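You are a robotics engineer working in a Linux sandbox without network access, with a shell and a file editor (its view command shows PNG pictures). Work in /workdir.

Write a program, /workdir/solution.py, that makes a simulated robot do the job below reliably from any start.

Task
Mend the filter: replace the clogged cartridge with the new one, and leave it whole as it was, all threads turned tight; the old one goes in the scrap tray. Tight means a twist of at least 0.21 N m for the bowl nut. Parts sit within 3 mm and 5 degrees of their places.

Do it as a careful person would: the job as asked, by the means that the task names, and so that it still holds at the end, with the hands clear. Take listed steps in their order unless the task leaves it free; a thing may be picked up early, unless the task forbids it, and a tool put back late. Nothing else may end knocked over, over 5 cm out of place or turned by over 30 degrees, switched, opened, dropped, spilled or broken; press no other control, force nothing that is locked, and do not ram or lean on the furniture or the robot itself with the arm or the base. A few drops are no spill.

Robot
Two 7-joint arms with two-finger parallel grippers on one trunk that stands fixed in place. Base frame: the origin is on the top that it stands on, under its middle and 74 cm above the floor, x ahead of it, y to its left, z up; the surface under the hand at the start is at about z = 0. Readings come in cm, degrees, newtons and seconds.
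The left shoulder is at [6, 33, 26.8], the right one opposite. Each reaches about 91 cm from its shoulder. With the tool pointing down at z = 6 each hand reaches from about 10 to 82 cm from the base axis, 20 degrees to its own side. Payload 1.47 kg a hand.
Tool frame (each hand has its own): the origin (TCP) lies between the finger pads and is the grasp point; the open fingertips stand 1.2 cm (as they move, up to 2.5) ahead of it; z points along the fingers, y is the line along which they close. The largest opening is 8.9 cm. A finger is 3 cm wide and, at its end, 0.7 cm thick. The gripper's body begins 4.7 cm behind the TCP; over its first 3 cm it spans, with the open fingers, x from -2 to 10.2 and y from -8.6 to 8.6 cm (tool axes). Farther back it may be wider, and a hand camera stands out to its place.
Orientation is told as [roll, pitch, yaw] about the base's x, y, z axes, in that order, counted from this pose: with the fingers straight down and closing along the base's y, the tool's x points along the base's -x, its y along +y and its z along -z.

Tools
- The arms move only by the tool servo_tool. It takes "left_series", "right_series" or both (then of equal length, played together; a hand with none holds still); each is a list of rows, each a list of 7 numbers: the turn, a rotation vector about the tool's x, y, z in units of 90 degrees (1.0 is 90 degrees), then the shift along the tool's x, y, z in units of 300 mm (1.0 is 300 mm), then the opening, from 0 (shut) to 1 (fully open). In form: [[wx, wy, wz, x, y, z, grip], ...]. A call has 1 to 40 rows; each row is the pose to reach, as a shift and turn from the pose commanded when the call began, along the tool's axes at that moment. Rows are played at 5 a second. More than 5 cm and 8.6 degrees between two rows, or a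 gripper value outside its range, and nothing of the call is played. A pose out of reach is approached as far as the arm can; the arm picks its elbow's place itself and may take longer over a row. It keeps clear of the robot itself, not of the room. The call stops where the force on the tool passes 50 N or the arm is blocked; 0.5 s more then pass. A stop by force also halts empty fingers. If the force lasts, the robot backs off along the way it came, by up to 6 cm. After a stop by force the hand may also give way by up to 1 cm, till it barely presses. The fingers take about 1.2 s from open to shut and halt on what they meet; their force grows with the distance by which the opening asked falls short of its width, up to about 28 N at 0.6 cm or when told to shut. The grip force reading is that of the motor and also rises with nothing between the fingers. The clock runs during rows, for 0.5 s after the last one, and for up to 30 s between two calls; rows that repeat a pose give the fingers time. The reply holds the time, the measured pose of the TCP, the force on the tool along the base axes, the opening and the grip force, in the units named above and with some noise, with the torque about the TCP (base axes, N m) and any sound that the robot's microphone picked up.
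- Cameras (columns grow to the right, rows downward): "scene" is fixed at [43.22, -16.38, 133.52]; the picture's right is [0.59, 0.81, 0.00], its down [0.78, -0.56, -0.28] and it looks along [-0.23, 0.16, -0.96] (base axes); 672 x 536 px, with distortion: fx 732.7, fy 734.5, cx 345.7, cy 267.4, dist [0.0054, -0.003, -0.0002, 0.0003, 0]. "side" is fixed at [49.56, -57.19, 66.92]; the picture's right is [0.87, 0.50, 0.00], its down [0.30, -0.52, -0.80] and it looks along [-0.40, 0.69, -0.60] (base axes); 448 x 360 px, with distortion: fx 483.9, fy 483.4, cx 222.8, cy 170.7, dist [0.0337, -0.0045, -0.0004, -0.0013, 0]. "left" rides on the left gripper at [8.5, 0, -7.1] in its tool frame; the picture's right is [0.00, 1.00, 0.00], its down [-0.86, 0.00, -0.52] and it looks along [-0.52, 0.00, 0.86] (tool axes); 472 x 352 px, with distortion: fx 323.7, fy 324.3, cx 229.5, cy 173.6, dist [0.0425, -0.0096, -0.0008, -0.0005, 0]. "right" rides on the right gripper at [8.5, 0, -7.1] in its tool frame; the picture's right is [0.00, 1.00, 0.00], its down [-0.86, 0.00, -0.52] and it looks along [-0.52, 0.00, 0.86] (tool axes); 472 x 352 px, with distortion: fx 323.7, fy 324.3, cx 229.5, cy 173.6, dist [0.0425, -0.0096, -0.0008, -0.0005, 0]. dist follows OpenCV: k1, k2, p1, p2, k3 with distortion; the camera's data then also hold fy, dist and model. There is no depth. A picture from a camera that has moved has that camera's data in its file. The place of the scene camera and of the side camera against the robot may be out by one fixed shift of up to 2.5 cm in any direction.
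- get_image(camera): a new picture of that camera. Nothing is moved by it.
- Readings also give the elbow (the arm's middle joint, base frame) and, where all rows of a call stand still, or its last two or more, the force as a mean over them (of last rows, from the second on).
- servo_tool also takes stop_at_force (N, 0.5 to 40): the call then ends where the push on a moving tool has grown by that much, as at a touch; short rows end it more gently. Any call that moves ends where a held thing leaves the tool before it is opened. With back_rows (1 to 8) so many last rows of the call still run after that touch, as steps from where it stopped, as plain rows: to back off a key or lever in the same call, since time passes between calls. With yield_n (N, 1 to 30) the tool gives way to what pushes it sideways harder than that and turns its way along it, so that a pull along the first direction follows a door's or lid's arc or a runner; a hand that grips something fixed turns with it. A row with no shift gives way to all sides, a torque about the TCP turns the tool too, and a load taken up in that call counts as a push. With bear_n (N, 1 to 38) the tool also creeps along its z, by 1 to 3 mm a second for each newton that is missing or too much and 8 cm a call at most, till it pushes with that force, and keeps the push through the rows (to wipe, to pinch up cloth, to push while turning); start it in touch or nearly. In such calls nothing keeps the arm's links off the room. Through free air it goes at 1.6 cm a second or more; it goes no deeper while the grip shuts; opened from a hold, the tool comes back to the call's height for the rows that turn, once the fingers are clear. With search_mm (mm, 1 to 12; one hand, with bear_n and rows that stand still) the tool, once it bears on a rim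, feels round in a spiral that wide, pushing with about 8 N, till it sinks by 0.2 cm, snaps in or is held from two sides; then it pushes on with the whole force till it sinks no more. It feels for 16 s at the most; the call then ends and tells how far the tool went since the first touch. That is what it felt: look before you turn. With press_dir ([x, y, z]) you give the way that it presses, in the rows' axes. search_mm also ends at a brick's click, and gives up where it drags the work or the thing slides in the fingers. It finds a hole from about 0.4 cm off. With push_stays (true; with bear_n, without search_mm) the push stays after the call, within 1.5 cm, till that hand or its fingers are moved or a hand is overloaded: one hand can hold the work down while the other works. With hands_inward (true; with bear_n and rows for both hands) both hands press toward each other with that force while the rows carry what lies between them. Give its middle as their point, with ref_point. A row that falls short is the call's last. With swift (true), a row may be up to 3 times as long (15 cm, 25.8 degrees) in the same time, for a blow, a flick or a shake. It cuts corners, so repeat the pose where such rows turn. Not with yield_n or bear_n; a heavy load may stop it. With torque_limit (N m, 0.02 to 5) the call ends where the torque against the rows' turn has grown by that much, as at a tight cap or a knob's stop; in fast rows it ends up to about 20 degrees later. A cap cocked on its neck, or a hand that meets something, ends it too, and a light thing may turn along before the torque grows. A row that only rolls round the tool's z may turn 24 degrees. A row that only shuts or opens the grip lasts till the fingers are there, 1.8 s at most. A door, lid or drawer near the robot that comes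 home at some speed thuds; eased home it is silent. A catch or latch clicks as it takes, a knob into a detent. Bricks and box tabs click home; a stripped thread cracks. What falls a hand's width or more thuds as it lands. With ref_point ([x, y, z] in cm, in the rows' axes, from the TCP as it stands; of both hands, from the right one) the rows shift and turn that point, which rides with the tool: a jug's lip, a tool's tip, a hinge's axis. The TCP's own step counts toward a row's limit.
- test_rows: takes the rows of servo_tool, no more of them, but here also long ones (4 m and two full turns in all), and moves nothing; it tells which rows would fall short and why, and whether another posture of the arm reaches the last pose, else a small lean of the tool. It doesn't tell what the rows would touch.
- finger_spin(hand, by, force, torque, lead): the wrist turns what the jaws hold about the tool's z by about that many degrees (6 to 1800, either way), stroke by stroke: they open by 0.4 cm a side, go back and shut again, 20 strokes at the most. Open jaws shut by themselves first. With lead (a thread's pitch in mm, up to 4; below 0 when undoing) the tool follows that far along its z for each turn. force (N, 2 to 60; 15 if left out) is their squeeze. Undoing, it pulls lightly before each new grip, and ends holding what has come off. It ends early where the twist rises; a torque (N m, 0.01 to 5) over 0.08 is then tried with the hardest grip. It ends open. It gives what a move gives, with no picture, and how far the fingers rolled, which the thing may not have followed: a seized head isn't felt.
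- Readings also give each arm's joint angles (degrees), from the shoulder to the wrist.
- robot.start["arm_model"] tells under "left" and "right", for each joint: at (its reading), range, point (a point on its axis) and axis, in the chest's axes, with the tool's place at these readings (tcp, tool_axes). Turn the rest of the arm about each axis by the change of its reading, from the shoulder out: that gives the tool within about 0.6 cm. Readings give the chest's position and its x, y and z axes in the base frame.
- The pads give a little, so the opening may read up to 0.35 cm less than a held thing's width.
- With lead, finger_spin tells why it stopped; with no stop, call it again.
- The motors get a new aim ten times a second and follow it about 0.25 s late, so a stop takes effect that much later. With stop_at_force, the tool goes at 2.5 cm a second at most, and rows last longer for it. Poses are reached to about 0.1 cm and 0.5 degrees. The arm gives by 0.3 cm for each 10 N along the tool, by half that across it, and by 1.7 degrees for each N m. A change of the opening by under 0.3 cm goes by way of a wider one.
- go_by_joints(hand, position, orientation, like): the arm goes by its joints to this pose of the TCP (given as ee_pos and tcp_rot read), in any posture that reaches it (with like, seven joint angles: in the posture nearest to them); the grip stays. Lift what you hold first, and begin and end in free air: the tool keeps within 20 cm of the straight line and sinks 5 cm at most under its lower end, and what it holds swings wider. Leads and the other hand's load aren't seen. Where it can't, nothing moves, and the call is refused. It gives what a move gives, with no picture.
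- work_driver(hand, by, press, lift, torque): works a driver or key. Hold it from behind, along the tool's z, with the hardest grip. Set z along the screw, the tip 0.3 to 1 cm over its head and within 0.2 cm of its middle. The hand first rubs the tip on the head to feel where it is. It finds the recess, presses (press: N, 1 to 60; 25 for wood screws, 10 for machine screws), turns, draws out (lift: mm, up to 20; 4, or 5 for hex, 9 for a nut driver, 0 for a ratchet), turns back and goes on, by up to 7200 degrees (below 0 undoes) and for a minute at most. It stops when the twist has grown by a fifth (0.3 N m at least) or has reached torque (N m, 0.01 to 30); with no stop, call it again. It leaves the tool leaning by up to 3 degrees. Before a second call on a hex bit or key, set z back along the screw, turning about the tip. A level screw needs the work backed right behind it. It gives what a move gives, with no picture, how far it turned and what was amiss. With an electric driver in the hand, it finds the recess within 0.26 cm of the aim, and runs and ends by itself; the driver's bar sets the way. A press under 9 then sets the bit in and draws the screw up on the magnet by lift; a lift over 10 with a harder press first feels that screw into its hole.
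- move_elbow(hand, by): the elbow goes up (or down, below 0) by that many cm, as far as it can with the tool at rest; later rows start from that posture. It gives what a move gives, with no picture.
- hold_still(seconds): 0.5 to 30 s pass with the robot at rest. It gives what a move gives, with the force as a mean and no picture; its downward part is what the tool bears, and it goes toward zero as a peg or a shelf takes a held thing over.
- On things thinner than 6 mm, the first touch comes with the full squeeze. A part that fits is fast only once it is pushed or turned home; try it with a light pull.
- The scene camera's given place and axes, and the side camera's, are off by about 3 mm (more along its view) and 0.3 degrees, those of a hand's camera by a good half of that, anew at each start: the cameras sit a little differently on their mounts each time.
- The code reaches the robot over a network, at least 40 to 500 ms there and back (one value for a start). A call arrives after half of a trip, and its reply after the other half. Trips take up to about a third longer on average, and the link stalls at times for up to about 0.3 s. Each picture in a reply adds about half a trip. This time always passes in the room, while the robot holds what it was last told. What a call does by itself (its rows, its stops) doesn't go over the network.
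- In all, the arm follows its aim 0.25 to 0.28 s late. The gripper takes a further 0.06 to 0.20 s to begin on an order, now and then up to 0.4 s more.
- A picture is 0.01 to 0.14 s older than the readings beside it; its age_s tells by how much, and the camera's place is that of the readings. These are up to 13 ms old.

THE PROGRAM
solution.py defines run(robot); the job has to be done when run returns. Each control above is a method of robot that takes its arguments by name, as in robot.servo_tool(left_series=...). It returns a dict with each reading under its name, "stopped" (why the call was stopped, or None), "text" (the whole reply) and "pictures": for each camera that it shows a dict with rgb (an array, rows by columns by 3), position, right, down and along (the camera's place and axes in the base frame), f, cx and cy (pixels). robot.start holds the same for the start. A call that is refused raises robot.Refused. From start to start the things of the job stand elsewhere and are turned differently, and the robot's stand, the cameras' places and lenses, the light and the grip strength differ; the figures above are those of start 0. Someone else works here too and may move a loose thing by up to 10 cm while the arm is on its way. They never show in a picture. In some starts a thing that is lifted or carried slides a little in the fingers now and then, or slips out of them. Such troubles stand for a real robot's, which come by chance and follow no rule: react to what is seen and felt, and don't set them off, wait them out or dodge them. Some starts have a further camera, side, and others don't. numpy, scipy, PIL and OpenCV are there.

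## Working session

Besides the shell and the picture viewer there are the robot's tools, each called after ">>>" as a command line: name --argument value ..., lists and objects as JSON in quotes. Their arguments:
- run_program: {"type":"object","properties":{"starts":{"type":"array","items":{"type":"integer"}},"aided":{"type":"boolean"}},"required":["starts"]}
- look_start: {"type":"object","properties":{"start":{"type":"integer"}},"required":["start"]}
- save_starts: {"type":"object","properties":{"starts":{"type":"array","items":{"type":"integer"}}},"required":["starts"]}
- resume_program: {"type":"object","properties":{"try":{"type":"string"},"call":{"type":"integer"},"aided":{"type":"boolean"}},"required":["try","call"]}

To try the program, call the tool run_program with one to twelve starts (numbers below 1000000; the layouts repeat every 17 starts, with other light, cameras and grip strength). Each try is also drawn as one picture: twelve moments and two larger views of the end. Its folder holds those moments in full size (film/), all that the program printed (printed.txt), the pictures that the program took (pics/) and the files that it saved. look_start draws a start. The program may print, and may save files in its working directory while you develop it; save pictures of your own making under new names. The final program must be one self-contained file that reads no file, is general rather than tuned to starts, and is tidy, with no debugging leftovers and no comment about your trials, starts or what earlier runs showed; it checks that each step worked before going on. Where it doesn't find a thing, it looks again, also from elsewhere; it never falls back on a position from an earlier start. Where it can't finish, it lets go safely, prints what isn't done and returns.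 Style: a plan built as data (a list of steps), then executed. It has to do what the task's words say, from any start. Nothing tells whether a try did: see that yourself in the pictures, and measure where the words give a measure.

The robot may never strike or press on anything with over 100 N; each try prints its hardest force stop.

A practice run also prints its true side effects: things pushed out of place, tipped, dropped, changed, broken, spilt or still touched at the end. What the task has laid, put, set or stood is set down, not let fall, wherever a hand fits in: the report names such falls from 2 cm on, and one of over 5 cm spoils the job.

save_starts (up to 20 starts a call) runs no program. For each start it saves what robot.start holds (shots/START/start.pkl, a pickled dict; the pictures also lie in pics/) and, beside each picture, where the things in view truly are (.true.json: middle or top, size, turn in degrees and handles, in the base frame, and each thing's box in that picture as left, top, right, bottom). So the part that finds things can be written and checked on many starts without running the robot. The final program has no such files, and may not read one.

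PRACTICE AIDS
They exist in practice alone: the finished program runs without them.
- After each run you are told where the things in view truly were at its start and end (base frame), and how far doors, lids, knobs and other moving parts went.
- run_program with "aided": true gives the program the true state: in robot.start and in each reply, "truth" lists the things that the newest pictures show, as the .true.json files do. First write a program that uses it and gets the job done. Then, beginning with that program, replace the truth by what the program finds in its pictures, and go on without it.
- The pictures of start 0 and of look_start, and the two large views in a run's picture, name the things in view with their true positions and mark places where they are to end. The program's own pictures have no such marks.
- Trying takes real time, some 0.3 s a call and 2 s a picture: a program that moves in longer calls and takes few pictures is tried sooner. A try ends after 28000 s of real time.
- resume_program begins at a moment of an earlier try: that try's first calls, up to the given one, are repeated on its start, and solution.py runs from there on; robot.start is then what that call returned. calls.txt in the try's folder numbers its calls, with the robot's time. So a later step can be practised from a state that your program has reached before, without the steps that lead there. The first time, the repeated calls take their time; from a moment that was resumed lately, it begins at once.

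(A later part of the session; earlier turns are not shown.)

```bash
cd /workdir && ls parts dev && wc -l parts/*.py && cat parts/00_head.py parts/10_body.py
```

```text
dev:
after.py
cands.py
caps.py
cfeat.py
data.py
dims.py
drop.py
feas.py
lib0.py
lint.py
log.py
ovl.py
rect.py
sites.py
stub.py
t1.py
t2.py

parts:
00_head.py
10_body.py
20_room.py
30_view.py
35_eyes.py
40_arm.py
45_holds.py
50_job.py
   76 parts/00_head.py
  131 parts/10_body.py
  166 parts/20_room.py
  318 parts/30_view.py
  172 parts/35_eyes.py
  232 parts/40_arm.py
   70 parts/45_holds.py
  336 parts/50_job.py
 1501 total
"""Replace the cartridge of a vacuum filter. Lengths are in cm, angles in degrees."""
import heapq
from dataclasses import dataclass
from operator import itemgetter

import cv2
import numpy as np
from numpy.linalg import norm
from scipy.ndimage import gaussian_filter1d
from scipy.optimize import least_squares
from scipy.spatial.distance import cdist
from scipy.spatial.transform import Rotation

UP = np.array([0.0, 0.0, 1.0])
DOWNWARD = np.diag([-1.0, 1.0, -1.0])
first = itemgetter(0)


def unit(v):
    return v / norm(v, axis=-1, keepdims=True)


def about(axis, degrees):
    """Rotation matrices about "x", "y" or "z", for one angle or an array of them."""
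    angle = np.radians(degrees)
    k = "xyz".index(axis)
    i, j = (k + 1) % 3, (k + 2) % 3
    rot = np.zeros(np.shape(angle) + (3, 3))
    rot[..., k, k] = 1
    rot[..., i, i] = rot[..., j, j] = np.cos(angle)
    rot[..., j, i] = np.sin(angle)
    rot[..., i, j] = -np.sin(angle)
    return rot


def pointing_down(yaw):
    return about("z", yaw) @ DOWNWARD


def heading(degrees):
    return about("z", degrees)[..., 0]


def bearing(v):
    return float(np.degrees(np.arctan2(v[1], v[0])))


def angle_between(a, b):
    return float(np.degrees(np.arccos(np.clip(np.dot(a, b), -1, 1))))


def tipping(a, b):
    """The least rotation that takes direction a to direction b."""
    a, b = unit(a), unit(b)
    between = unit(a + b if a @ b > -0.999999 else np.cross(a, np.eye(3)[np.abs(a).argmin()]))
    return (np.eye(3) - 2 * np.outer(between, between)) @ (np.eye(3) - 2 * np.outer(a, a))


def at_height(point, z):
    return np.array([point[0], point[1], z], float)


def square(middle, half, step):
    """A level grid of points about a middle."""
    count = int(round(half / step))
    return middle + step * np.mgrid[-count:count + 1, -count:count + 1, 0:1].reshape(3, -1).T


class Setback(Exception):
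    """Something did not work out; the step may be tried again."""


class Refusal(Setback):
    """The robot would not take a call."""


# ---------------------------------------------------------------- the robot's body
# The right arm stretched upward, seen from its shoulder; the left arm is its mirror image.

SIDES = ("left", "right")
SHOULDER = np.array([6.0, -33.0, 26.8])
MIRROR = {"left": np.array([1.0, -1.0, 1.0]), "right": np.ones(3)}
JOINT_POINTS = np.array([[0, 0, 0], [0, 0, 0], [0, 0, 29.3], [5.25, 0, 29.3],
                         [-2.5, 0, 63.55], [-2.5, 0, 63.55], [-10.1, 0, 73.25]])
TCP_POINT = np.array([-10.1, 0, 88.25])
JOINT_LOW = np.array([-175, -116, -175, -3, -175, -95, -175.0])
JOINT_HIGH = np.array([175, 118, 175, 181, 175, 178, 175.0])
FULL_OPENING = 8.9
TOOL = 8

# Capsules: link, one end, other end, radius. Link TOOL is given in the tool's frame.
LINK_CAPSULES = [
    (0, (0, 0, -24), (0, 0, -12), 4.9), (0, (-7, 0, -24), (-7, 0, -24), 3.0),
    (0, (0, 0, -28), (0, 0, -28), 6.6), (1, (0, 0, -8), (0, 0, 0), 4.8),
    (2, (0, 0, 0), (0, 8.5, 0), 5.0), (2, (0, 9.5, 4), (0, 9.5, 7), 4.2),
    (2, (0, 8.5, 11), (0, 0, 11), 4.8), (2, (0, 0, 15), (0, 0, 20), 4.5),
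    (3, (1, 0, 24), (3, -1, 27), 4.4), (3, (5.25, 0.5, 29.3), (5.25, -7, 29.3), 4.6),
    (4, (1.5, -7.5, 33), (-2.5, -7.5, 37), 4.0), (4, (-2.5, -3.5, 37), (-2.5, -3.5, 37), 4.2),
    (4, (-2.5, 0, 36), (-2.5, 0, 47), 4.2), (5, (-2.5, -3, 50), (-2.5, -7, 59), 3.3),
    (5, (-2.5, -7, 63.55), (-2.5, -3, 63.55), 3.6), (6, (-2.5, 1, 63.55), (-10.1, 0, 63.55), 3.9),
    (6, (-10.1, 0, 67), (-10.1, 0, 73), 4.1),
    (TOOL, (0, -1.5, -11.5), (0, 1.5, -11.5), 3.6), (TOOL, (0, -2.5, -7), (0, 2.5, -7), 2.4),
    (TOOL, (9, 0, -8), (9, 0, -8), 2.0), (TOOL, (6.3, 0, -11), (6.3, 0, -11), 1.3),
    (TOOL, (-4, 0, -10), (-4, 0, -10), 2.7)]
MAST_CAPSULES = [((-1, 0, 10), (-20, 0, 80), 1.8), ((0, 0, 1.5), (0, 0, 2.5), 5.3),
                 ((-9, 0, 9), (4, 0, 9), 3.0), ((-17, -6, 86), (-17, 6, 86), 9.0)]


def beads(a, b, radius):
    """Centres of the spheres that stand for a capsule."""
    return np.linspace(a, b, 1 + int(np.ceil(norm(np.subtract(b, a)) / (0.9 * radius))))


_spheres = [(link, c, r) for link, a, b, r in LINK_CAPSULES for c in beads(a, b, r)]
BODY_LINK, BODY_CENTRE, BODY_RADIUS = (np.array(column) for column in zip(*_spheres))
MAST = np.array([(*c, r) for a, b, r in MAST_CAPSULES for c in beads(a, b, max(r, 2.5))])


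def fingertip(width):
    """How far the fingertips stand ahead of the TCP at this opening."""
    return float(np.interp(width, [0, 3, 5.5, 7.5, FULL_OPENING], [2.5, 2.45, 2.15, 1.7, 1.2]))


def link_frames(side, joints):
    """Rotations and translations of all links and of the tool, for a batch of postures."""
    joints = np.atleast_2d(joints)
    rot = np.tile(np.eye(3), (len(joints), 1, 1))
    pos = np.tile(SHOULDER, (len(joints), 1))
    rots, places = [rot], [pos]
    for j, point in enumerate(JOINT_POINTS):
        turned = rot @ about("zy"[j % 2], joints[:, j])
        pos, rot = pos + rot @ point - turned @ point, turned
        rots.append(rot)
        places.append(pos)
    rots.append(rot * [-1, -1, 1])
    places.append(pos + rot @ TCP_POINT)
    flip = MIRROR[side]
    return np.stack(rots, 1) * flip * flip[:, None], np.stack(places, 1) * flip


def tool_pose(side, joints):
    rots, places = link_frames(side, joints)
    return places[0, TOOL], rots[0, TOOL]


def body_spheres(side, joints, width, load=()):
    """Centres (posture, sphere, 3), radii and links; load: spheres in the tool's frame."""
    extra = [(0, s * y, z, r) for s in (-1, 1) for y, z, r in (
        (width / 2 + 2.6, -5.5, 1.6), (width / 2 + 0.9, -2.8, 1.5))]
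    extra += [(x, s * (width / 2 + 0.3), fingertip(width) - back, 0.8)
              for s in (-1, 1) for x in (-0.8, 0.8) for back in (0.8, 2.4)]
    extra = np.array(extra + list(load))
    links = np.r_[BODY_LINK, [TOOL] * len(extra)]
    local = np.vstack([BODY_CENTRE * MIRROR[side], extra[:, :3]])
    rots, places = link_frames(side, joints)
    centres = np.einsum("nsij,sj->nsi", rots[:, links], local) + places[:, links]
    return centres, np.r_[BODY_RADIUS, extra[:, 3]], links


def postures(side, pos, rot, step=10):
    """Joint angles that reach a pose, sampled round the last joint; NaN where there are none."""
    flip = MIRROR[side]
    pos, rot = np.asarray(pos) * flip - SHOULDER, rot * flip * flip[:, None]
    q7 = np.tile(np.arange(-170.0, 171, step), 2)
    branch = np.repeat([1, -1], len(q7) // 2)
    link6 = (rot * [-1, -1, 1]) @ about("z", -q7)
    wrist = pos + link6 @ (JOINT_POINTS[5] - TCP_POINT)
    upper, fore = JOINT_POINTS[3], JOINT_POINTS[5] - JOINT_POINTS[3]
    span = norm(wrist, axis=1)
    out, axis6 = wrist / span[:, None], link6[:, :, 1]
    with np.errstate(invalid="ignore", divide="ignore"):
        bend = np.arccos((span ** 2 - upper @ upper - fore @ fore) / (2 * norm(upper) * norm(fore)))
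        q4 = np.degrees(bend + np.arctan2(upper[0], upper[2]) - np.arctan2(fore[0], fore[2]))
        inner = upper + about("y", q4) @ fore
        slope = np.degrees(np.arctan2(inner[:, 0], inner[:, 2]))
        along = (axis6 * out).sum(1)
        across = unit(axis6 - along[:, None] * out)
        share = -along / np.tan(np.radians(q4 - slope)) / np.sqrt(1 - along ** 2)
        sag = share[:, None] * across + (branch * np.sqrt(1 - share ** 2))[:, None] * np.cross(out, across)
        link3 = np.stack([sag, np.cross(out, sag), out], 2) @ about("y", -slope)
        hand = (link3 @ about("y", q4)).transpose(0, 2, 1) @ link6
        found = [np.column_stack([
            np.degrees(np.arctan2(s * link3[:, 1, 2], s * link3[:, 0, 2])),
            np.degrees(s * np.arccos(link3[:, 2, 2])),
            np.degrees(np.arctan2(s * link3[:, 2, 1], -s * link3[:, 2, 0])), q4,
            np.degrees(np.arctan2(-hand[:, 0, 1], hand[:, 1, 1])),
            np.degrees(np.arctan2(-hand[:, 2, 0], hand[:, 2, 2])), q7]) for s in (1, -1)]
    return np.vstack(found)


def joint_slack(joints):
    """Degrees from each joint to the nearer end of its range."""
    return np.minimum(joints - JOINT_LOW, JOINT_HIGH - joints)


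def sphere_gaps(centres, radii, others):
    """Gaps (posture, sphere) to the nearest of a fixed set of spheres (x, y, z, radius)."""
    gaps = cdist(centres.reshape(-1, 3), others[:, :3]) - others[:, 3]
    return gaps.min(1).reshape(centres.shape[:2]) - radii


def own_gap(centres, radii, links):
    """The least gap between those links of one arm that can meet."""
    a, b = np.nonzero((links[:, None] >= 4) & (links <= np.minimum(links[:, None] - 3, 4)))
    return (norm(centres[:, a] - centres[:, b], axis=2) - radii[a] - radii[b]).min(1)
```

```bash
cd /workdir && cat parts/20_room.py parts/30_view.py
```

```text
# ---------------------------------------------------------------- the things on the bench

@dataclass(frozen=True)
class Part:
    name: str
    radius: float
    height: float
    seat: float         # height of its foot when it is in the filter
    grip: float         # height of the TCP over its middle when it is held
    opening: float      # how far the fingers open to pass it
    ends: tuple         # the signs of its axis that can be told apart
    bodies: tuple       # rings about its axis: inner and outer radius, lower and upper end, look


DARK, HOLE, RED, BRASS, PAPER, DIRT, GROUND = range(7)
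RANKS = np.array([(0, 0), (-1, 0), (1, 1), (1, 0), (1, 0), (0, 0.5), (1, 0)])   # their lightness and redness


def cartridge(name, pleats):
    return Part(name, 2.0, 5.5, 4.0, 2.75, 6.2, (1,), (
        (0.85, 2.0, 2.4, 2.75, DARK), (0.85, 2.0, -2.75, -2.4, DARK),
        (0, 1.9, -2.4, 2.4, pleats), (0, 0.85, -2.75, 2.75, HOLE)))


NUT = Part("bowl nut", 1.5, 1.78, 10.27, 1.9, 5.0, (1, -1), (
    (1.35, 1.44, -0.28, 0.72, RED), (0.8, 1.35, -0.28, 0.89, RED),
    (0.32, 0.8, -0.89, 0.89, BRASS), (0, 0.32, -0.89, 0.89, HOLE)))
BOWL = Part("filter bowl", 2.78, 6.27, 4.0, 3.1, 7.8, (1, -1), (
    (0.39, 1.7, 3.06, 3.13, DARK), (2.83, 2.83, 1.95, 2.32, DARK), (2.83, 2.83, -2.32, -1.92, DARK)))
OLD, NEW = cartridge("clogged cartridge", DIRT), cartridge("new cartridge", PAPER)

ROD_TOP = 11.65
THREAD_START = 10.87    # height of the nut's foot where its thread begins to bite
THREAD_PITCH = 0.1
TRAY_HALF = np.array([8.5, 6.5])
TRAY_HEIGHT, TRAY_FLOOR = 3.5, 0.4
PLATE_HALF, PLATE_TOP = np.array([9.5, 5.0]), 0.4
SHEET_WIDTH, SHEET_RISE, SHEET_RUN, SHEET_DEPTH = 42.0, 26.5, 14.0, 19.3
BENCH_LOW, BENCH_HIGH = np.array([-70, -30]), np.array([70, 60])    # from the plate bolted to it


@dataclass
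class Pose:
    """Where a round part is: its middle, and its axis from foot to top."""
    centre: np.ndarray
    axis: np.ndarray
    rough: bool = False     # seen only from afar

    @property
    def end(self):
        """1 where it stands upright, -1 where it stands on its top, 0 where it lies."""
        return int(np.sign(self.axis[2])) * (abs(self.axis[2]) > 0.7)

    def carried(self, pos, rot):
        return Pose(pos + rot @ self.centre, rot @ self.axis)

    def seen_from(self, pos, rot):
        return Pose(rot.T @ (self.centre - pos), rot.T @ self.axis)


@dataclass
class Site:
    """A place and a direction on the bench top."""
    origin: np.ndarray
    yaw: float

    def to_base(self, points):
        return self.origin + np.asarray(points, float) @ about("z", self.yaw).T

    def to_local(self, points):
        return (points - self.origin) @ about("z", self.yaw)

    def covers(self, points, half):
        return (np.abs(self.to_local(points)[..., :2]) < half).all(-1)

    def box(self, centre, half, lean=0.0, rounding=0.0):
        return Solid(self.to_base(centre), about("z", self.yaw) @ about("x", lean), np.array(half), rounding)


@dataclass
class Solid:
    """A box that is grown and rounded about its z; with no width it is a cylinder."""
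    centre: np.ndarray
    rot: np.ndarray
    half: np.ndarray
    rounding: float

    def gaps(self, points):
        d = np.abs((points - self.centre) @ self.rot) - self.half
        side = norm(np.maximum(d[..., :2], 0), axis=-1) + np.minimum(d[..., :2].max(-1), 0) - self.rounding
        inside = np.minimum(np.maximum(side, d[..., 2]), 0)
        return np.hypot(np.maximum(side, 0), np.maximum(d[..., 2], 0)) + inside


class Room:
    """What has been seen of the bench."""

    def __init__(self):
        self.plate = self.tray = self.leaflet = None
        self.fitted = {NUT, BOWL, OLD}
        self.loose = {}     # part: its pose on the bench
        self.lost = {}      # part: the place where it was last known

    def place_of(self, part):
        return Pose(at_height(self.plate.origin, part.seat + part.height / 2), UP)

    def standing(self, part, spot, end=1):
        return Pose(at_height(spot, self.floor_at(spot) + part.height / 2), end * UP)

    def lying(self, part, spot, yaw):
        return Pose(at_height(spot, self.floor_at(spot) + part.radius), heading(yaw))

    def places(self):
        return [site.origin for site in (self.plate, self.tray) if site] + [pose.centre for pose in self.loose.values()]

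    def floor_at(self, points):
        floor = np.zeros(np.shape(points)[:-1])
        for site, half, z in ((self.tray, TRAY_HALF, TRAY_FLOOR), (self.plate, PLATE_HALF, PLATE_TOP)):
            if site:
                floor = np.where(site.covers(points, half), z, floor)
        return floor

    def edge_gap(self, points):
        local = self.plate.to_local(points)[..., :2]
        return np.minimum(local - BENCH_LOW, BENCH_HIGH - local).min(-1)

    def solids(self, ignore=None):
        solids, poses = [], dict(self.loose)
        if self.plate:
            poses.update({part: self.place_of(part) for part in self.fitted})
            solids += [self.plate.box((0, 0, 0), (*PLATE_HALF, PLATE_TOP)),
                       self.plate.box((0, 0, 2.35), (0, 0, 2.35), rounding=3.4),
                       self.plate.box((0, 0, 1.6), (8.2, 0.9, 1.6)),
                       self.plate.box((0, 0, ROD_TOP / 2), (0, 0, ROD_TOP / 2), rounding=0.3)]
        if self.tray:
            solids += [self.plate.box((0, BENCH_HIGH[1] + 20, 0), (200, 20, 200))]
            x, y, z = *TRAY_HALF, TRAY_HEIGHT / 2
            solids += [self.tray.box((s * (x - 0.2), 0, z), (0.2, y, z)) for s in (-1, 1)]
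            solids += [self.tray.box((0, s * (y - 0.2), z), (x, 0.2, z)) for s in (-1, 1)]
        if self.leaflet:
            wide = SHEET_WIDTH / 2 + 1
            solids += [self.leaflet.box((0, SHEET_RUN / 2, SHEET_RISE / 2),
                                        (wide, np.hypot(SHEET_RUN, SHEET_RISE) / 2 + 1.5, 1),
                                        lean=bearing((SHEET_RUN, SHEET_RISE))),
                       self.leaflet.box((0, SHEET_DEPTH - 5, 10), (wide, 5, 10)),
                       self.leaflet.box((0, SHEET_DEPTH / 2, 0), (wide, SHEET_DEPTH / 2, 1))]
        return solids + [Solid(pose.centre, tipping(UP, pose.axis), np.array([0, 0, part.height / 2]), part.radius)
                         for part, pose in poses.items() if part != ignore]

    def gaps(self, points, ignore=None):
        gaps = np.full(np.shape(points)[:-1], 99.0)
        for solid in self.solids(ignore):
            gaps = np.minimum(gaps, solid.gaps(points))
        return gaps

    def hides(self, point, eye, ignore=None):
        sight = point + np.outer(np.arange(1, min(norm(eye - point), 50), 0.7), unit(eye - point))
        return self.gaps(sight, ignore).min() < -0.45

    def shift(self, by):
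        for site in filter(None, (self.plate, self.tray, self.leaflet)):
            site.origin = site.origin + by
        for pose in self.loose.values():
            pose.centre = pose.centre + by


# ---------------------------------------------------------------- pictures

class View:
    """A picture, the place of its camera, and how far each pixel sees before the robot is in the way."""

    def __init__(self, picture):
        self.rgb = np.asarray(picture["rgb"], np.float32)
        self.origin = np.array(picture["position"], float)
        self.axes = np.array([picture["right"], picture["down"], picture["along"]], float)
        self.focal = np.array([picture["f"], picture.get("fy", picture["f"])])
        self.middle = np.array([picture["cx"], picture["cy"]])
        self.distortion = [*picture.get("dist", []), 0, 0, 0, 0, 0][:5]
        self.free = np.pad(np.full_like(self.rgb[1:-1, 1:-1, 0], 250), 1)

    def correct(self, error):
        """Takes out the mount's error: a shift and a turn, in the camera's axes."""
        self.origin = self.origin + error[:3] @ self.axes
        self.axes = Rotation.from_rotvec(error[3:], degrees=True).as_matrix() @ self.axes

    def depth(self, points):
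        return (points - self.origin) @ self.axes[2]

    def project(self, points):
        x, y, z = np.moveaxis((points - self.origin) @ self.axes.T, -1, 0)
        x, y = x / np.maximum(z, 0.1), y / np.maximum(z, 0.1)
        k1, k2, p1, p2, k3 = self.distortion
        r2 = np.minimum(x * x + y * y, 2)
        grow = 1 + r2 * (k1 + r2 * (k2 + r2 * k3)) + np.clip(2 * (p1 * y + p2 * x), -0.1, 0.1)
        return np.stack([x * grow + p2 * r2, y * grow + p1 * r2], -1) * self.focal + self.middle

    def shows(self, points):
        return sample(self.free, self.project(points)) > np.abs(self.depth(points))

    def cover_spheres(self, spheres):
        depths = self.depth(spheres[:, :3])
        for k in np.argsort(-depths):
            centre, radius = spheres[k, :3], spheres[k, 3]
            if depths[k] > radius:
                rim = heading(np.arange(0, 360, 30)) @ tipping(UP, centre - self.origin).T
                self.cover(centre + radius * rim, depths[k] - radius / 2)

    def cover(self, corners, depth=0.0):
        hull = cv2.convexHull(np.clip(self.project(corners), -2e4, 2e4).astype(np.int32))
        cv2.fillConvexPoly(self.free, hull, depth)


def sample(image, pixels):
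    """The image at a list or a table of pixels."""
    if pixels.ndim == 2:
        return sample(image, pixels[None])[0]
    return cv2.remap(image, pixels.astype(np.float32), None, cv2.INTER_LINEAR, borderMode=cv2.BORDER_REPLICATE)


# ---------------------------------------------------------------- finding a flat thing by its colours

def pattern(patches, step, weights, slope=0.0):
    """Points, their colours, and the weights of redness, blueness and lightness.

    A patch (x range, y range, height, colour) covers those before it.
    """
    (left, right), (near, far) = patches[0][:2]
    points = np.mgrid[left:right:step, near:far:step, 0:1].reshape(3, -1).T.astype(float)
    points[:, :2] += step * np.random.default_rng(0).random((len(points), 2))
    colours = np.tile(patches[0][3], (len(points), 1))
    for xs, ys, z, colour in patches:
        inside = ((points[:, :2] > (xs[0], ys[0])) & (points[:, :2] < (xs[1], ys[1]))).all(1)
        points[inside, 2], colours[inside] = z, colour
    return points @ about("x", slope).T, colours, weights


BEIGE, STEEL, BLUE, YELLOW = (155, 150, 133), (132, 138, 140), (50, 100, 160), (175, 160, 95)
SCARLET, BLACK, GREY, WHITE = (130, 45, 40), (50, 50, 50), (100, 100, 100), (170, 167, 160)
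PLATE_PATTERN = pattern([
    ((-11, 11), (-6.5, 6.5), 0, BEIGE), ((-9.5, 9.5), (-5, 5), 0.4, STEEL), ((-8.2, 8.2), (-0.6, 0.6), 2, BLUE),
    ((-5.2, 5.2), (-0.8, 0.8), 2, YELLOW), ((-3.5, 3.5), (-2.2, 2.2), 3, BLACK),
    ((-2.2, 2.2), (-3.5, 3.5), 3, BLACK), ((-1.3, 1.3), (-1.3, 1.3), ROD_TOP, SCARLET)], 0.6, (0.3, 0.45, 0.25))
LEAFLET_PATTERN = pattern([
    ((-20.5, 19.5), (0.5, 29), 0, WHITE), ((-20, 1.5), (28, 30), 0, GREY), ((7, 20), (12.3, 13.7), 0, GREY),
    ((-19.5, -7.5), (17, 20), 0, BLACK), ((-15.6, -11.4), (18, 21.8), 0, BLACK),
    ((-6, 6), (15, 18), 0, GREY), ((-1.5, 1.5), (17, 24), 0, GREY),
    ((7.7, 19), (15, 18), 0, GREY), ((11.6, 15.3), (17, 24), 0, GREY),
    ((-15.5, -11.7), (6.4, 9.6), 0, SCARLET), ((-9.7, -7), (11.6, 13.7), 0, SCARLET),
    ((-16.5, -10.5), (0.5, 2.8), 0, GREY), ((-6, 6), (3, 6), 0, BLACK), ((-2, 2), (5, 10), 0, BLACK),
    ((7.3, 19.8), (2.7, 9.6), 0, BLACK), ((12.3, 14.7), (5, 7.4), 0, SCARLET)],
    1.4, (0.4, 0, 0.6), bearing((SHEET_RUN, SHEET_RISE)))


def tray_pattern(eye, step):
    """The tray as it shows against the top, from an eye in its own frame."""
    rims = [eye[:2] + (np.outer([-1, 1], TRAY_HALF) - eye[:2]) * eye[2] / (eye[2] - z)
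            for z in np.linspace(0, TRAY_HEIGHT, 5)]
    ground = np.array([np.min(rims, (0, 1)) - 2.5, np.max(rims, (0, 1)) + 2.5])
    return pattern([(*ground.T, 0, BEIGE)] + [(*rim.T, 0, SCARLET) for rim in rims], step, (1, 0, 0))


def is_red(view, points):
    rgb = sample(view.rgb, view.project(points))
    return (rgb[..., 0] > 1.5 * rgb[..., 1:].max(-1) + 5) & view.shows(points)


def likeness(view, model, origins, yaw):
    """How well a pattern at each of the origins correlates with the picture."""
    def traits(rgb):
        red, green, blue = np.moveaxis(np.log(rgb + 15), -1, 0)
        values = np.stack([np.tanh(3 * (red - green)), np.tanh(3 * (blue - green)), green]) * shown
        return unit(values - shown * values.sum(-1, keepdims=True) / (shown.sum(-1, keepdims=True) + 1e-3) + 1e-6)

    points, colours, weights = model
    points = origins[:, None] + points @ about("z", yaw).T
    shown = view.shows(points)
    agreement = (traits(sample(view.rgb, view.project(points))) * traits(colours[None])).sum(-1)
    return weights @ agreement * np.minimum(shown.mean(1) / 0.6, 1)


def match(view, model, origins, yaws):
    """The best likeness of a pattern about these origins and directions, and its site."""
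    def ranked(origins, yaws):
        scores = [likeness(view, model, origins, yaw) for yaw in yaws]
        return sorted(((row.max(), Site(origins[row.argmax()], yaw)) for row, yaw in zip(scores, yaws)), key=first)

    def refined(score, site):
        for step in (1, 0.5, 0.25, 0.1):
            score, site = ranked(square(site.origin, 2 * step, step), site.yaw + 4 * step * np.arange(-2, 3))[-1]
        return score, site

    return max((refined(*found) for found in ranked(origins, yaws)[-3:]), key=first) if len(origins) else (0, None)


def find_plate(view):
    spots = square(np.zeros(3), 85, 1)
    return match(view, PLATE_PATTERN, spots[is_red(view, spots + ROD_TOP * UP)], np.arange(0, 180, 10))


def find_tray(view, plate):
    spots = square(plate.origin, 44, 2)
    spots = spots[is_red(view, spots + UP) & ~plate.covers(spots, PLATE_HALF + 3)]
    if not len(spots):
        return 0.0, None
    site = Site(np.median(spots, 0), plate.yaw)
    _, site = match(view, tray_pattern(site.to_local(view.origin), 1), spots, site.yaw + np.arange(-40, 41, 10))
    return match(view, tray_pattern(site.to_local(view.origin), 0.5), site.origin[None], [site.yaw])


def find_leaflet(view, plate):
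    spots = plate.to_base(np.mgrid[-40:41:2, 6:41:2, 0:1].reshape(3, -1).T)
    return match(view, LEAFLET_PATTERN, spots, plate.yaw + np.arange(-32, 33, 8))


# ---------------------------------------------------------------- finding a round part by its edges

def surface_at(part, eye, rays):
    """The look of what each ray meets first; all in the part's own frame."""
    inner, outer, low, high = np.array([body[:4] for body in part.bodies]).T[..., None]
    a, b = (rays[:, :2] ** 2).sum(1) + 1e-9, rays[:, :2] @ eye[:2]
    reach = []
    with np.errstate(invalid="ignore", divide="ignore"):
        root = np.sqrt(b * b - a * (eye[:2] @ eye[:2] - outer ** 2))
        for t in ((-b - root) / a, (-b + root) / a):
            z = eye[2] + t * rays[:, 2]
            reach.append(np.where((low <= z) & (z <= high), t, np.inf))
        for t in ((low - eye[2]) / rays[:, 2], (high - eye[2]) / rays[:, 2]):
            radius = np.hypot(eye[0] + t * rays[:, 0], eye[1] + t * rays[:, 1])
            reach.append(np.where((inner <= radius) & (radius <= outer), t, np.inf))
    reach = np.min(reach, 0)
    looks = np.array([body[4] for body in part.bodies] + [GROUND])
    return looks[np.where(np.isfinite(reach.min(0)), reach.argmin(0), -1)]


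def outline(part, pose, eye, count=48):
    """Edges that show from the eye: points, directions in which a tint grows across them, and that tint."""
    rot = tipping(UP, pose.axis)
    eye = rot.T @ (eye - pose.centre)
    points, tangents = [], []
    for radius, z in sorted({(r, z) for body in part.bodies for r in body[:2] for z in body[2:4] if r}):
        angles = np.linspace(0, 360, int(count * np.sqrt(radius / part.radius)), endpoint=False)
        points.append(radius * heading(angles) + z * UP)
        tangents.append(heading(angles + 90))
    for _, radius, low, high, _ in part.bodies:
        if norm(eye[:2]) > radius:
            levels = np.linspace(low, high, 2 + int(count * (high - low) / part.radius / 6 * norm(unit(eye)[:2])))[1:-1]
            spread = np.degrees(np.arccos(radius / norm(eye[:2])))
            for angle in (bearing(eye) - spread, bearing(eye) + spread):
                points.append(radius * heading(angle) + np.outer(levels, UP))
                tangents.append(np.outer(np.ones_like(levels), UP))
    points = np.vstack(points)
    across = unit(np.cross(np.vstack(tangents), points - eye))
    step = np.subtract(*(RANKS[surface_at(part, eye, points + aside * across - eye)] for aside in (0.015, -0.015)))
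    tint = np.abs(step).argmax(1)
    sign = np.sign(step[np.arange(len(step)), tint])
    shows = sign != 0
    return pose.centre + points[shows] @ rot.T, (sign[:, None] * across)[shows] @ rot.T, tint[shows]


def tints(rgb):
    """Lightness and redness. Red counts as light, so that dark parts stand out in the tray too."""
    return np.stack([rgb[..., 0], rgb[..., 0] - rgb[..., 1]])


def edges_near(view, points, across, tint, reach):
    """For each point of an outline: its pixel, its direction, and the offset and strength of the nearest edge."""
    pixels = view.project(points)
    normals = unit(view.project(points + 0.01 * across) - pixels)
    offsets = np.arange(-np.ceil(reach) - 2, np.ceil(reach) + 2.1, 0.5)
    line = pixels[:, None] + offsets[:, None] * normals[:, None]
    rgb = np.mean([sample(view.rgb, line + aside * normals[:, None, ::-1] * [1, -1]) for aside in (-1, 0, 1)], 0)
    profile = tints(rgb)[tint, np.arange(len(tint))]
    slope = gaussian_filter1d(profile, 1.6, order=1, axis=1, mode="nearest") * 2
    strength = slope / (gaussian_filter1d(rgb[..., 0], 3, axis=1, mode="nearest") + 15)
    peaks = (slope >= np.roll(slope, 1, 1)) & (slope > np.roll(slope, -1, 1)) & (np.abs(offsets) <= reach)
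    worth = np.where(peaks & (sample(view.free, line) > view.depth(points)[:, None]), np.tanh(strength / 0.15), 0)
    row, k = np.arange(len(tint)), (worth * np.exp(-(offsets / reach) ** 2))[:, 1:-1].argmax(1) + 1
    before, at, after = slope[row, k - 1], slope[row, k], slope[row, k + 1]
    trim = np.clip(0.25 * (after - before) / np.maximum(2 * at - before - after, 1e-6), -0.25, 0.25)
    return pixels, normals, offsets[k] + trim, np.clip(worth[row, k] / 0.35 - 0.3, 0, 1)


def fit(view, part, guess, slack, reach=0.5):
    """Fits a part to the picture's edges: the share of them that agrees, and the pose.

    slack tells how far the guess may be off: sideways, in height, and in degrees of its axis.
    """
    def motion(change):
        return change[:3], Rotation.from_rotvec(hinges @ change[3:], degrees=True).as_matrix()

    def misses(change):
        shift, turn = motion(change)
        return ((view.project(guess.centre + shift + own @ turn.T) - pixels) * normals).sum(1) - offsets

    scale = view.focal[0] / max(view.depth(guess.centre), 5)
    close, slack = max(1.0, 0.05 * scale), np.repeat(slack, (2, 1, 2))
    hinges = tipping(UP, guess.axis)[:, :2]
    change, pose = np.zeros(5), guess
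    for share in (1, 0.7, 0.45, 0.3, 0.2, 0.15):
        points, across, tint = outline(part, pose, view.origin)
        shown = view.shows(points)
        if shown.mean() < 0.55:
            return 0.0, guess
        span = max(reach * share * scale, 2 * close)
        pixels, normals, offsets, strength = edges_near(view, points[shown], across[shown], tint[shown], span)
        own = (points[shown] - pose.centre) @ motion(change)[1]
        for _ in range(3):
            miss = misses(change)
            slopes = np.column_stack([(misses(change + 1e-3 * step) - miss) * 1e3 for step in np.diag(slack)])
            weighed = slopes.T * strength / (1 + (2.5 * miss / span) ** 2) ** 2 / span ** 2
            change = change - slack * np.linalg.solve(weighed @ slopes + np.eye(5), weighed @ miss + change / slack)
        shift, turn = motion(change)
        pose = Pose(guess.centre + shift, turn @ guess.axis)
    agreeing = strength / (1 + (misses(change) / close) ** 4)
    return float(agreeing.sum() / max(shown.sum(), 0.85 * len(shown))), pose


def edge_maps(view, grid):
    """For a grid of points: how well an edge of each tint and of each of 16 directions shows near each."""
    pixels = view.project(grid)
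    stride = norm(pixels[0, 1] - pixels[0, 0])
    rgb = np.mean([sample(view.rgb, pixels + 0.3 * stride * np.array(corner))
                   for corner in ((1, 1), (1, -1), (-1, 1), (-1, -1))], 0)
    weight = view.shows(grid) / (cv2.blur(rgb[..., 0], (3, 3)) + 15) / 8
    directions, maps = heading(np.arange(16) * 22.5)[:, :2].T.astype(np.float32), []
    for image in tints(rgb):
        slope = np.stack([cv2.Sobel(image, -1, 0, 1), cv2.Sobel(image, -1, 1, 0)], -1) * weight[..., None]
        size = norm(slope, axis=2) + 1e-6
        facing = np.clip(4 * slope @ directions / size[..., None] - 3, 0, 1)
        maps.append(cv2.dilate(facing * np.clip(size / 0.1 - 0.25, 0, 1)[..., None], np.ones((3, 3))))
    return np.moveaxis(np.array(maps), 3, 1).copy()


def scan(view, part, poses, half):
    """Slides a part over a square about each of the poses, which share a spot; scores and poses of the best."""
    cell = part.radius / 22 + 0.06
    spot = poses[0].centre
    travel, rim = int(np.ceil(half / cell)), int(np.hypot(part.radius, part.height / 2) * 1.8 / cell)
    steps = np.arange(-travel - rim, travel + rim + 1) * cell
    maps = edge_maps(view, spot + np.stack(np.meshgrid(steps, steps, [0], indexing="ij"), -1)[:, :, 0])
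    if maps.max((2, 3)).sum() < 4:
        return []
    windows = np.lib.stride_tricks.sliding_window_view(maps, (2 * travel + 1,) * 2, axis=(2, 3))

    def cells(points):
        rays = points - view.origin
        return (view.origin + rays * (spot[2] - view.origin[2]) / rays[:, 2:] - spot)[:, :2] / cell

    found = []
    for pose in poses:
        points, across, tint = outline(part, pose, view.origin, 24)
        at = cells(points)
        along = cells(points + 0.01 * np.cross(across, unit(points - view.origin))) - at
        direction = np.round(np.arctan2(-along[:, 0], along[:, 1]) / np.pi * 8).astype(int) % 16
        i, j = np.clip(np.round(at).astype(int) + rim, 0, 2 * rim).T
        scores = windows[tint, direction, i, j].mean(0)
        best = np.array(np.unravel_index(scores.argmax(), scores.shape))
        found.append((scores.max(), Pose(pose.centre + at_height((best - travel) * cell, 0), pose.axis)))
    return found


def colours_agree(view, part, pose):
    """Whether the picture has the part's colours there; this also tells the two cartridges apart."""
    def colour(chosen, least=3):
        return np.median(rgb[chosen], 0) if chosen.sum() > least else np.full(3, np.nan)

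    reach, rot = 1.15 * np.hypot(part.radius, part.height / 2), tipping(UP, pose.axis)
    points = pose.centre + square(0, reach, reach / 25) @ tipping(UP, view.origin - pose.centre).T
    looks = surface_at(part, rot.T @ (view.origin - pose.centre), (points - view.origin) @ rot)
    looks[~view.shows(points)] = -1
    rgb = sample(view.rgb, view.project(points)) + 5
    ground, dark, red = (colour(looks == look) for look in (GROUND, DARK, RED))
    paper, dirt = (colour(looks == look, 130) for look in (PAPER, DIRT))
    if any([dark[0] > 0.78 * ground[0], dark[0] > 1.4 * dark[1], red[0] < 1.5 * red[1],
            paper[0] > 1.4 * paper[2], dirt[0] < 1.1 * dirt[2]]):
        return False
    if pose.end or part == OLD:
        return True
    if part == NUT:
        return is_red(view, points)[looks == GROUND].mean() < 0.15
    upper = (points - pose.centre) @ pose.axis > 0
    return all(colour((looks == DARK) & half)[0] < 0.72 * ground[0] for half in (upper, ~upper))
```

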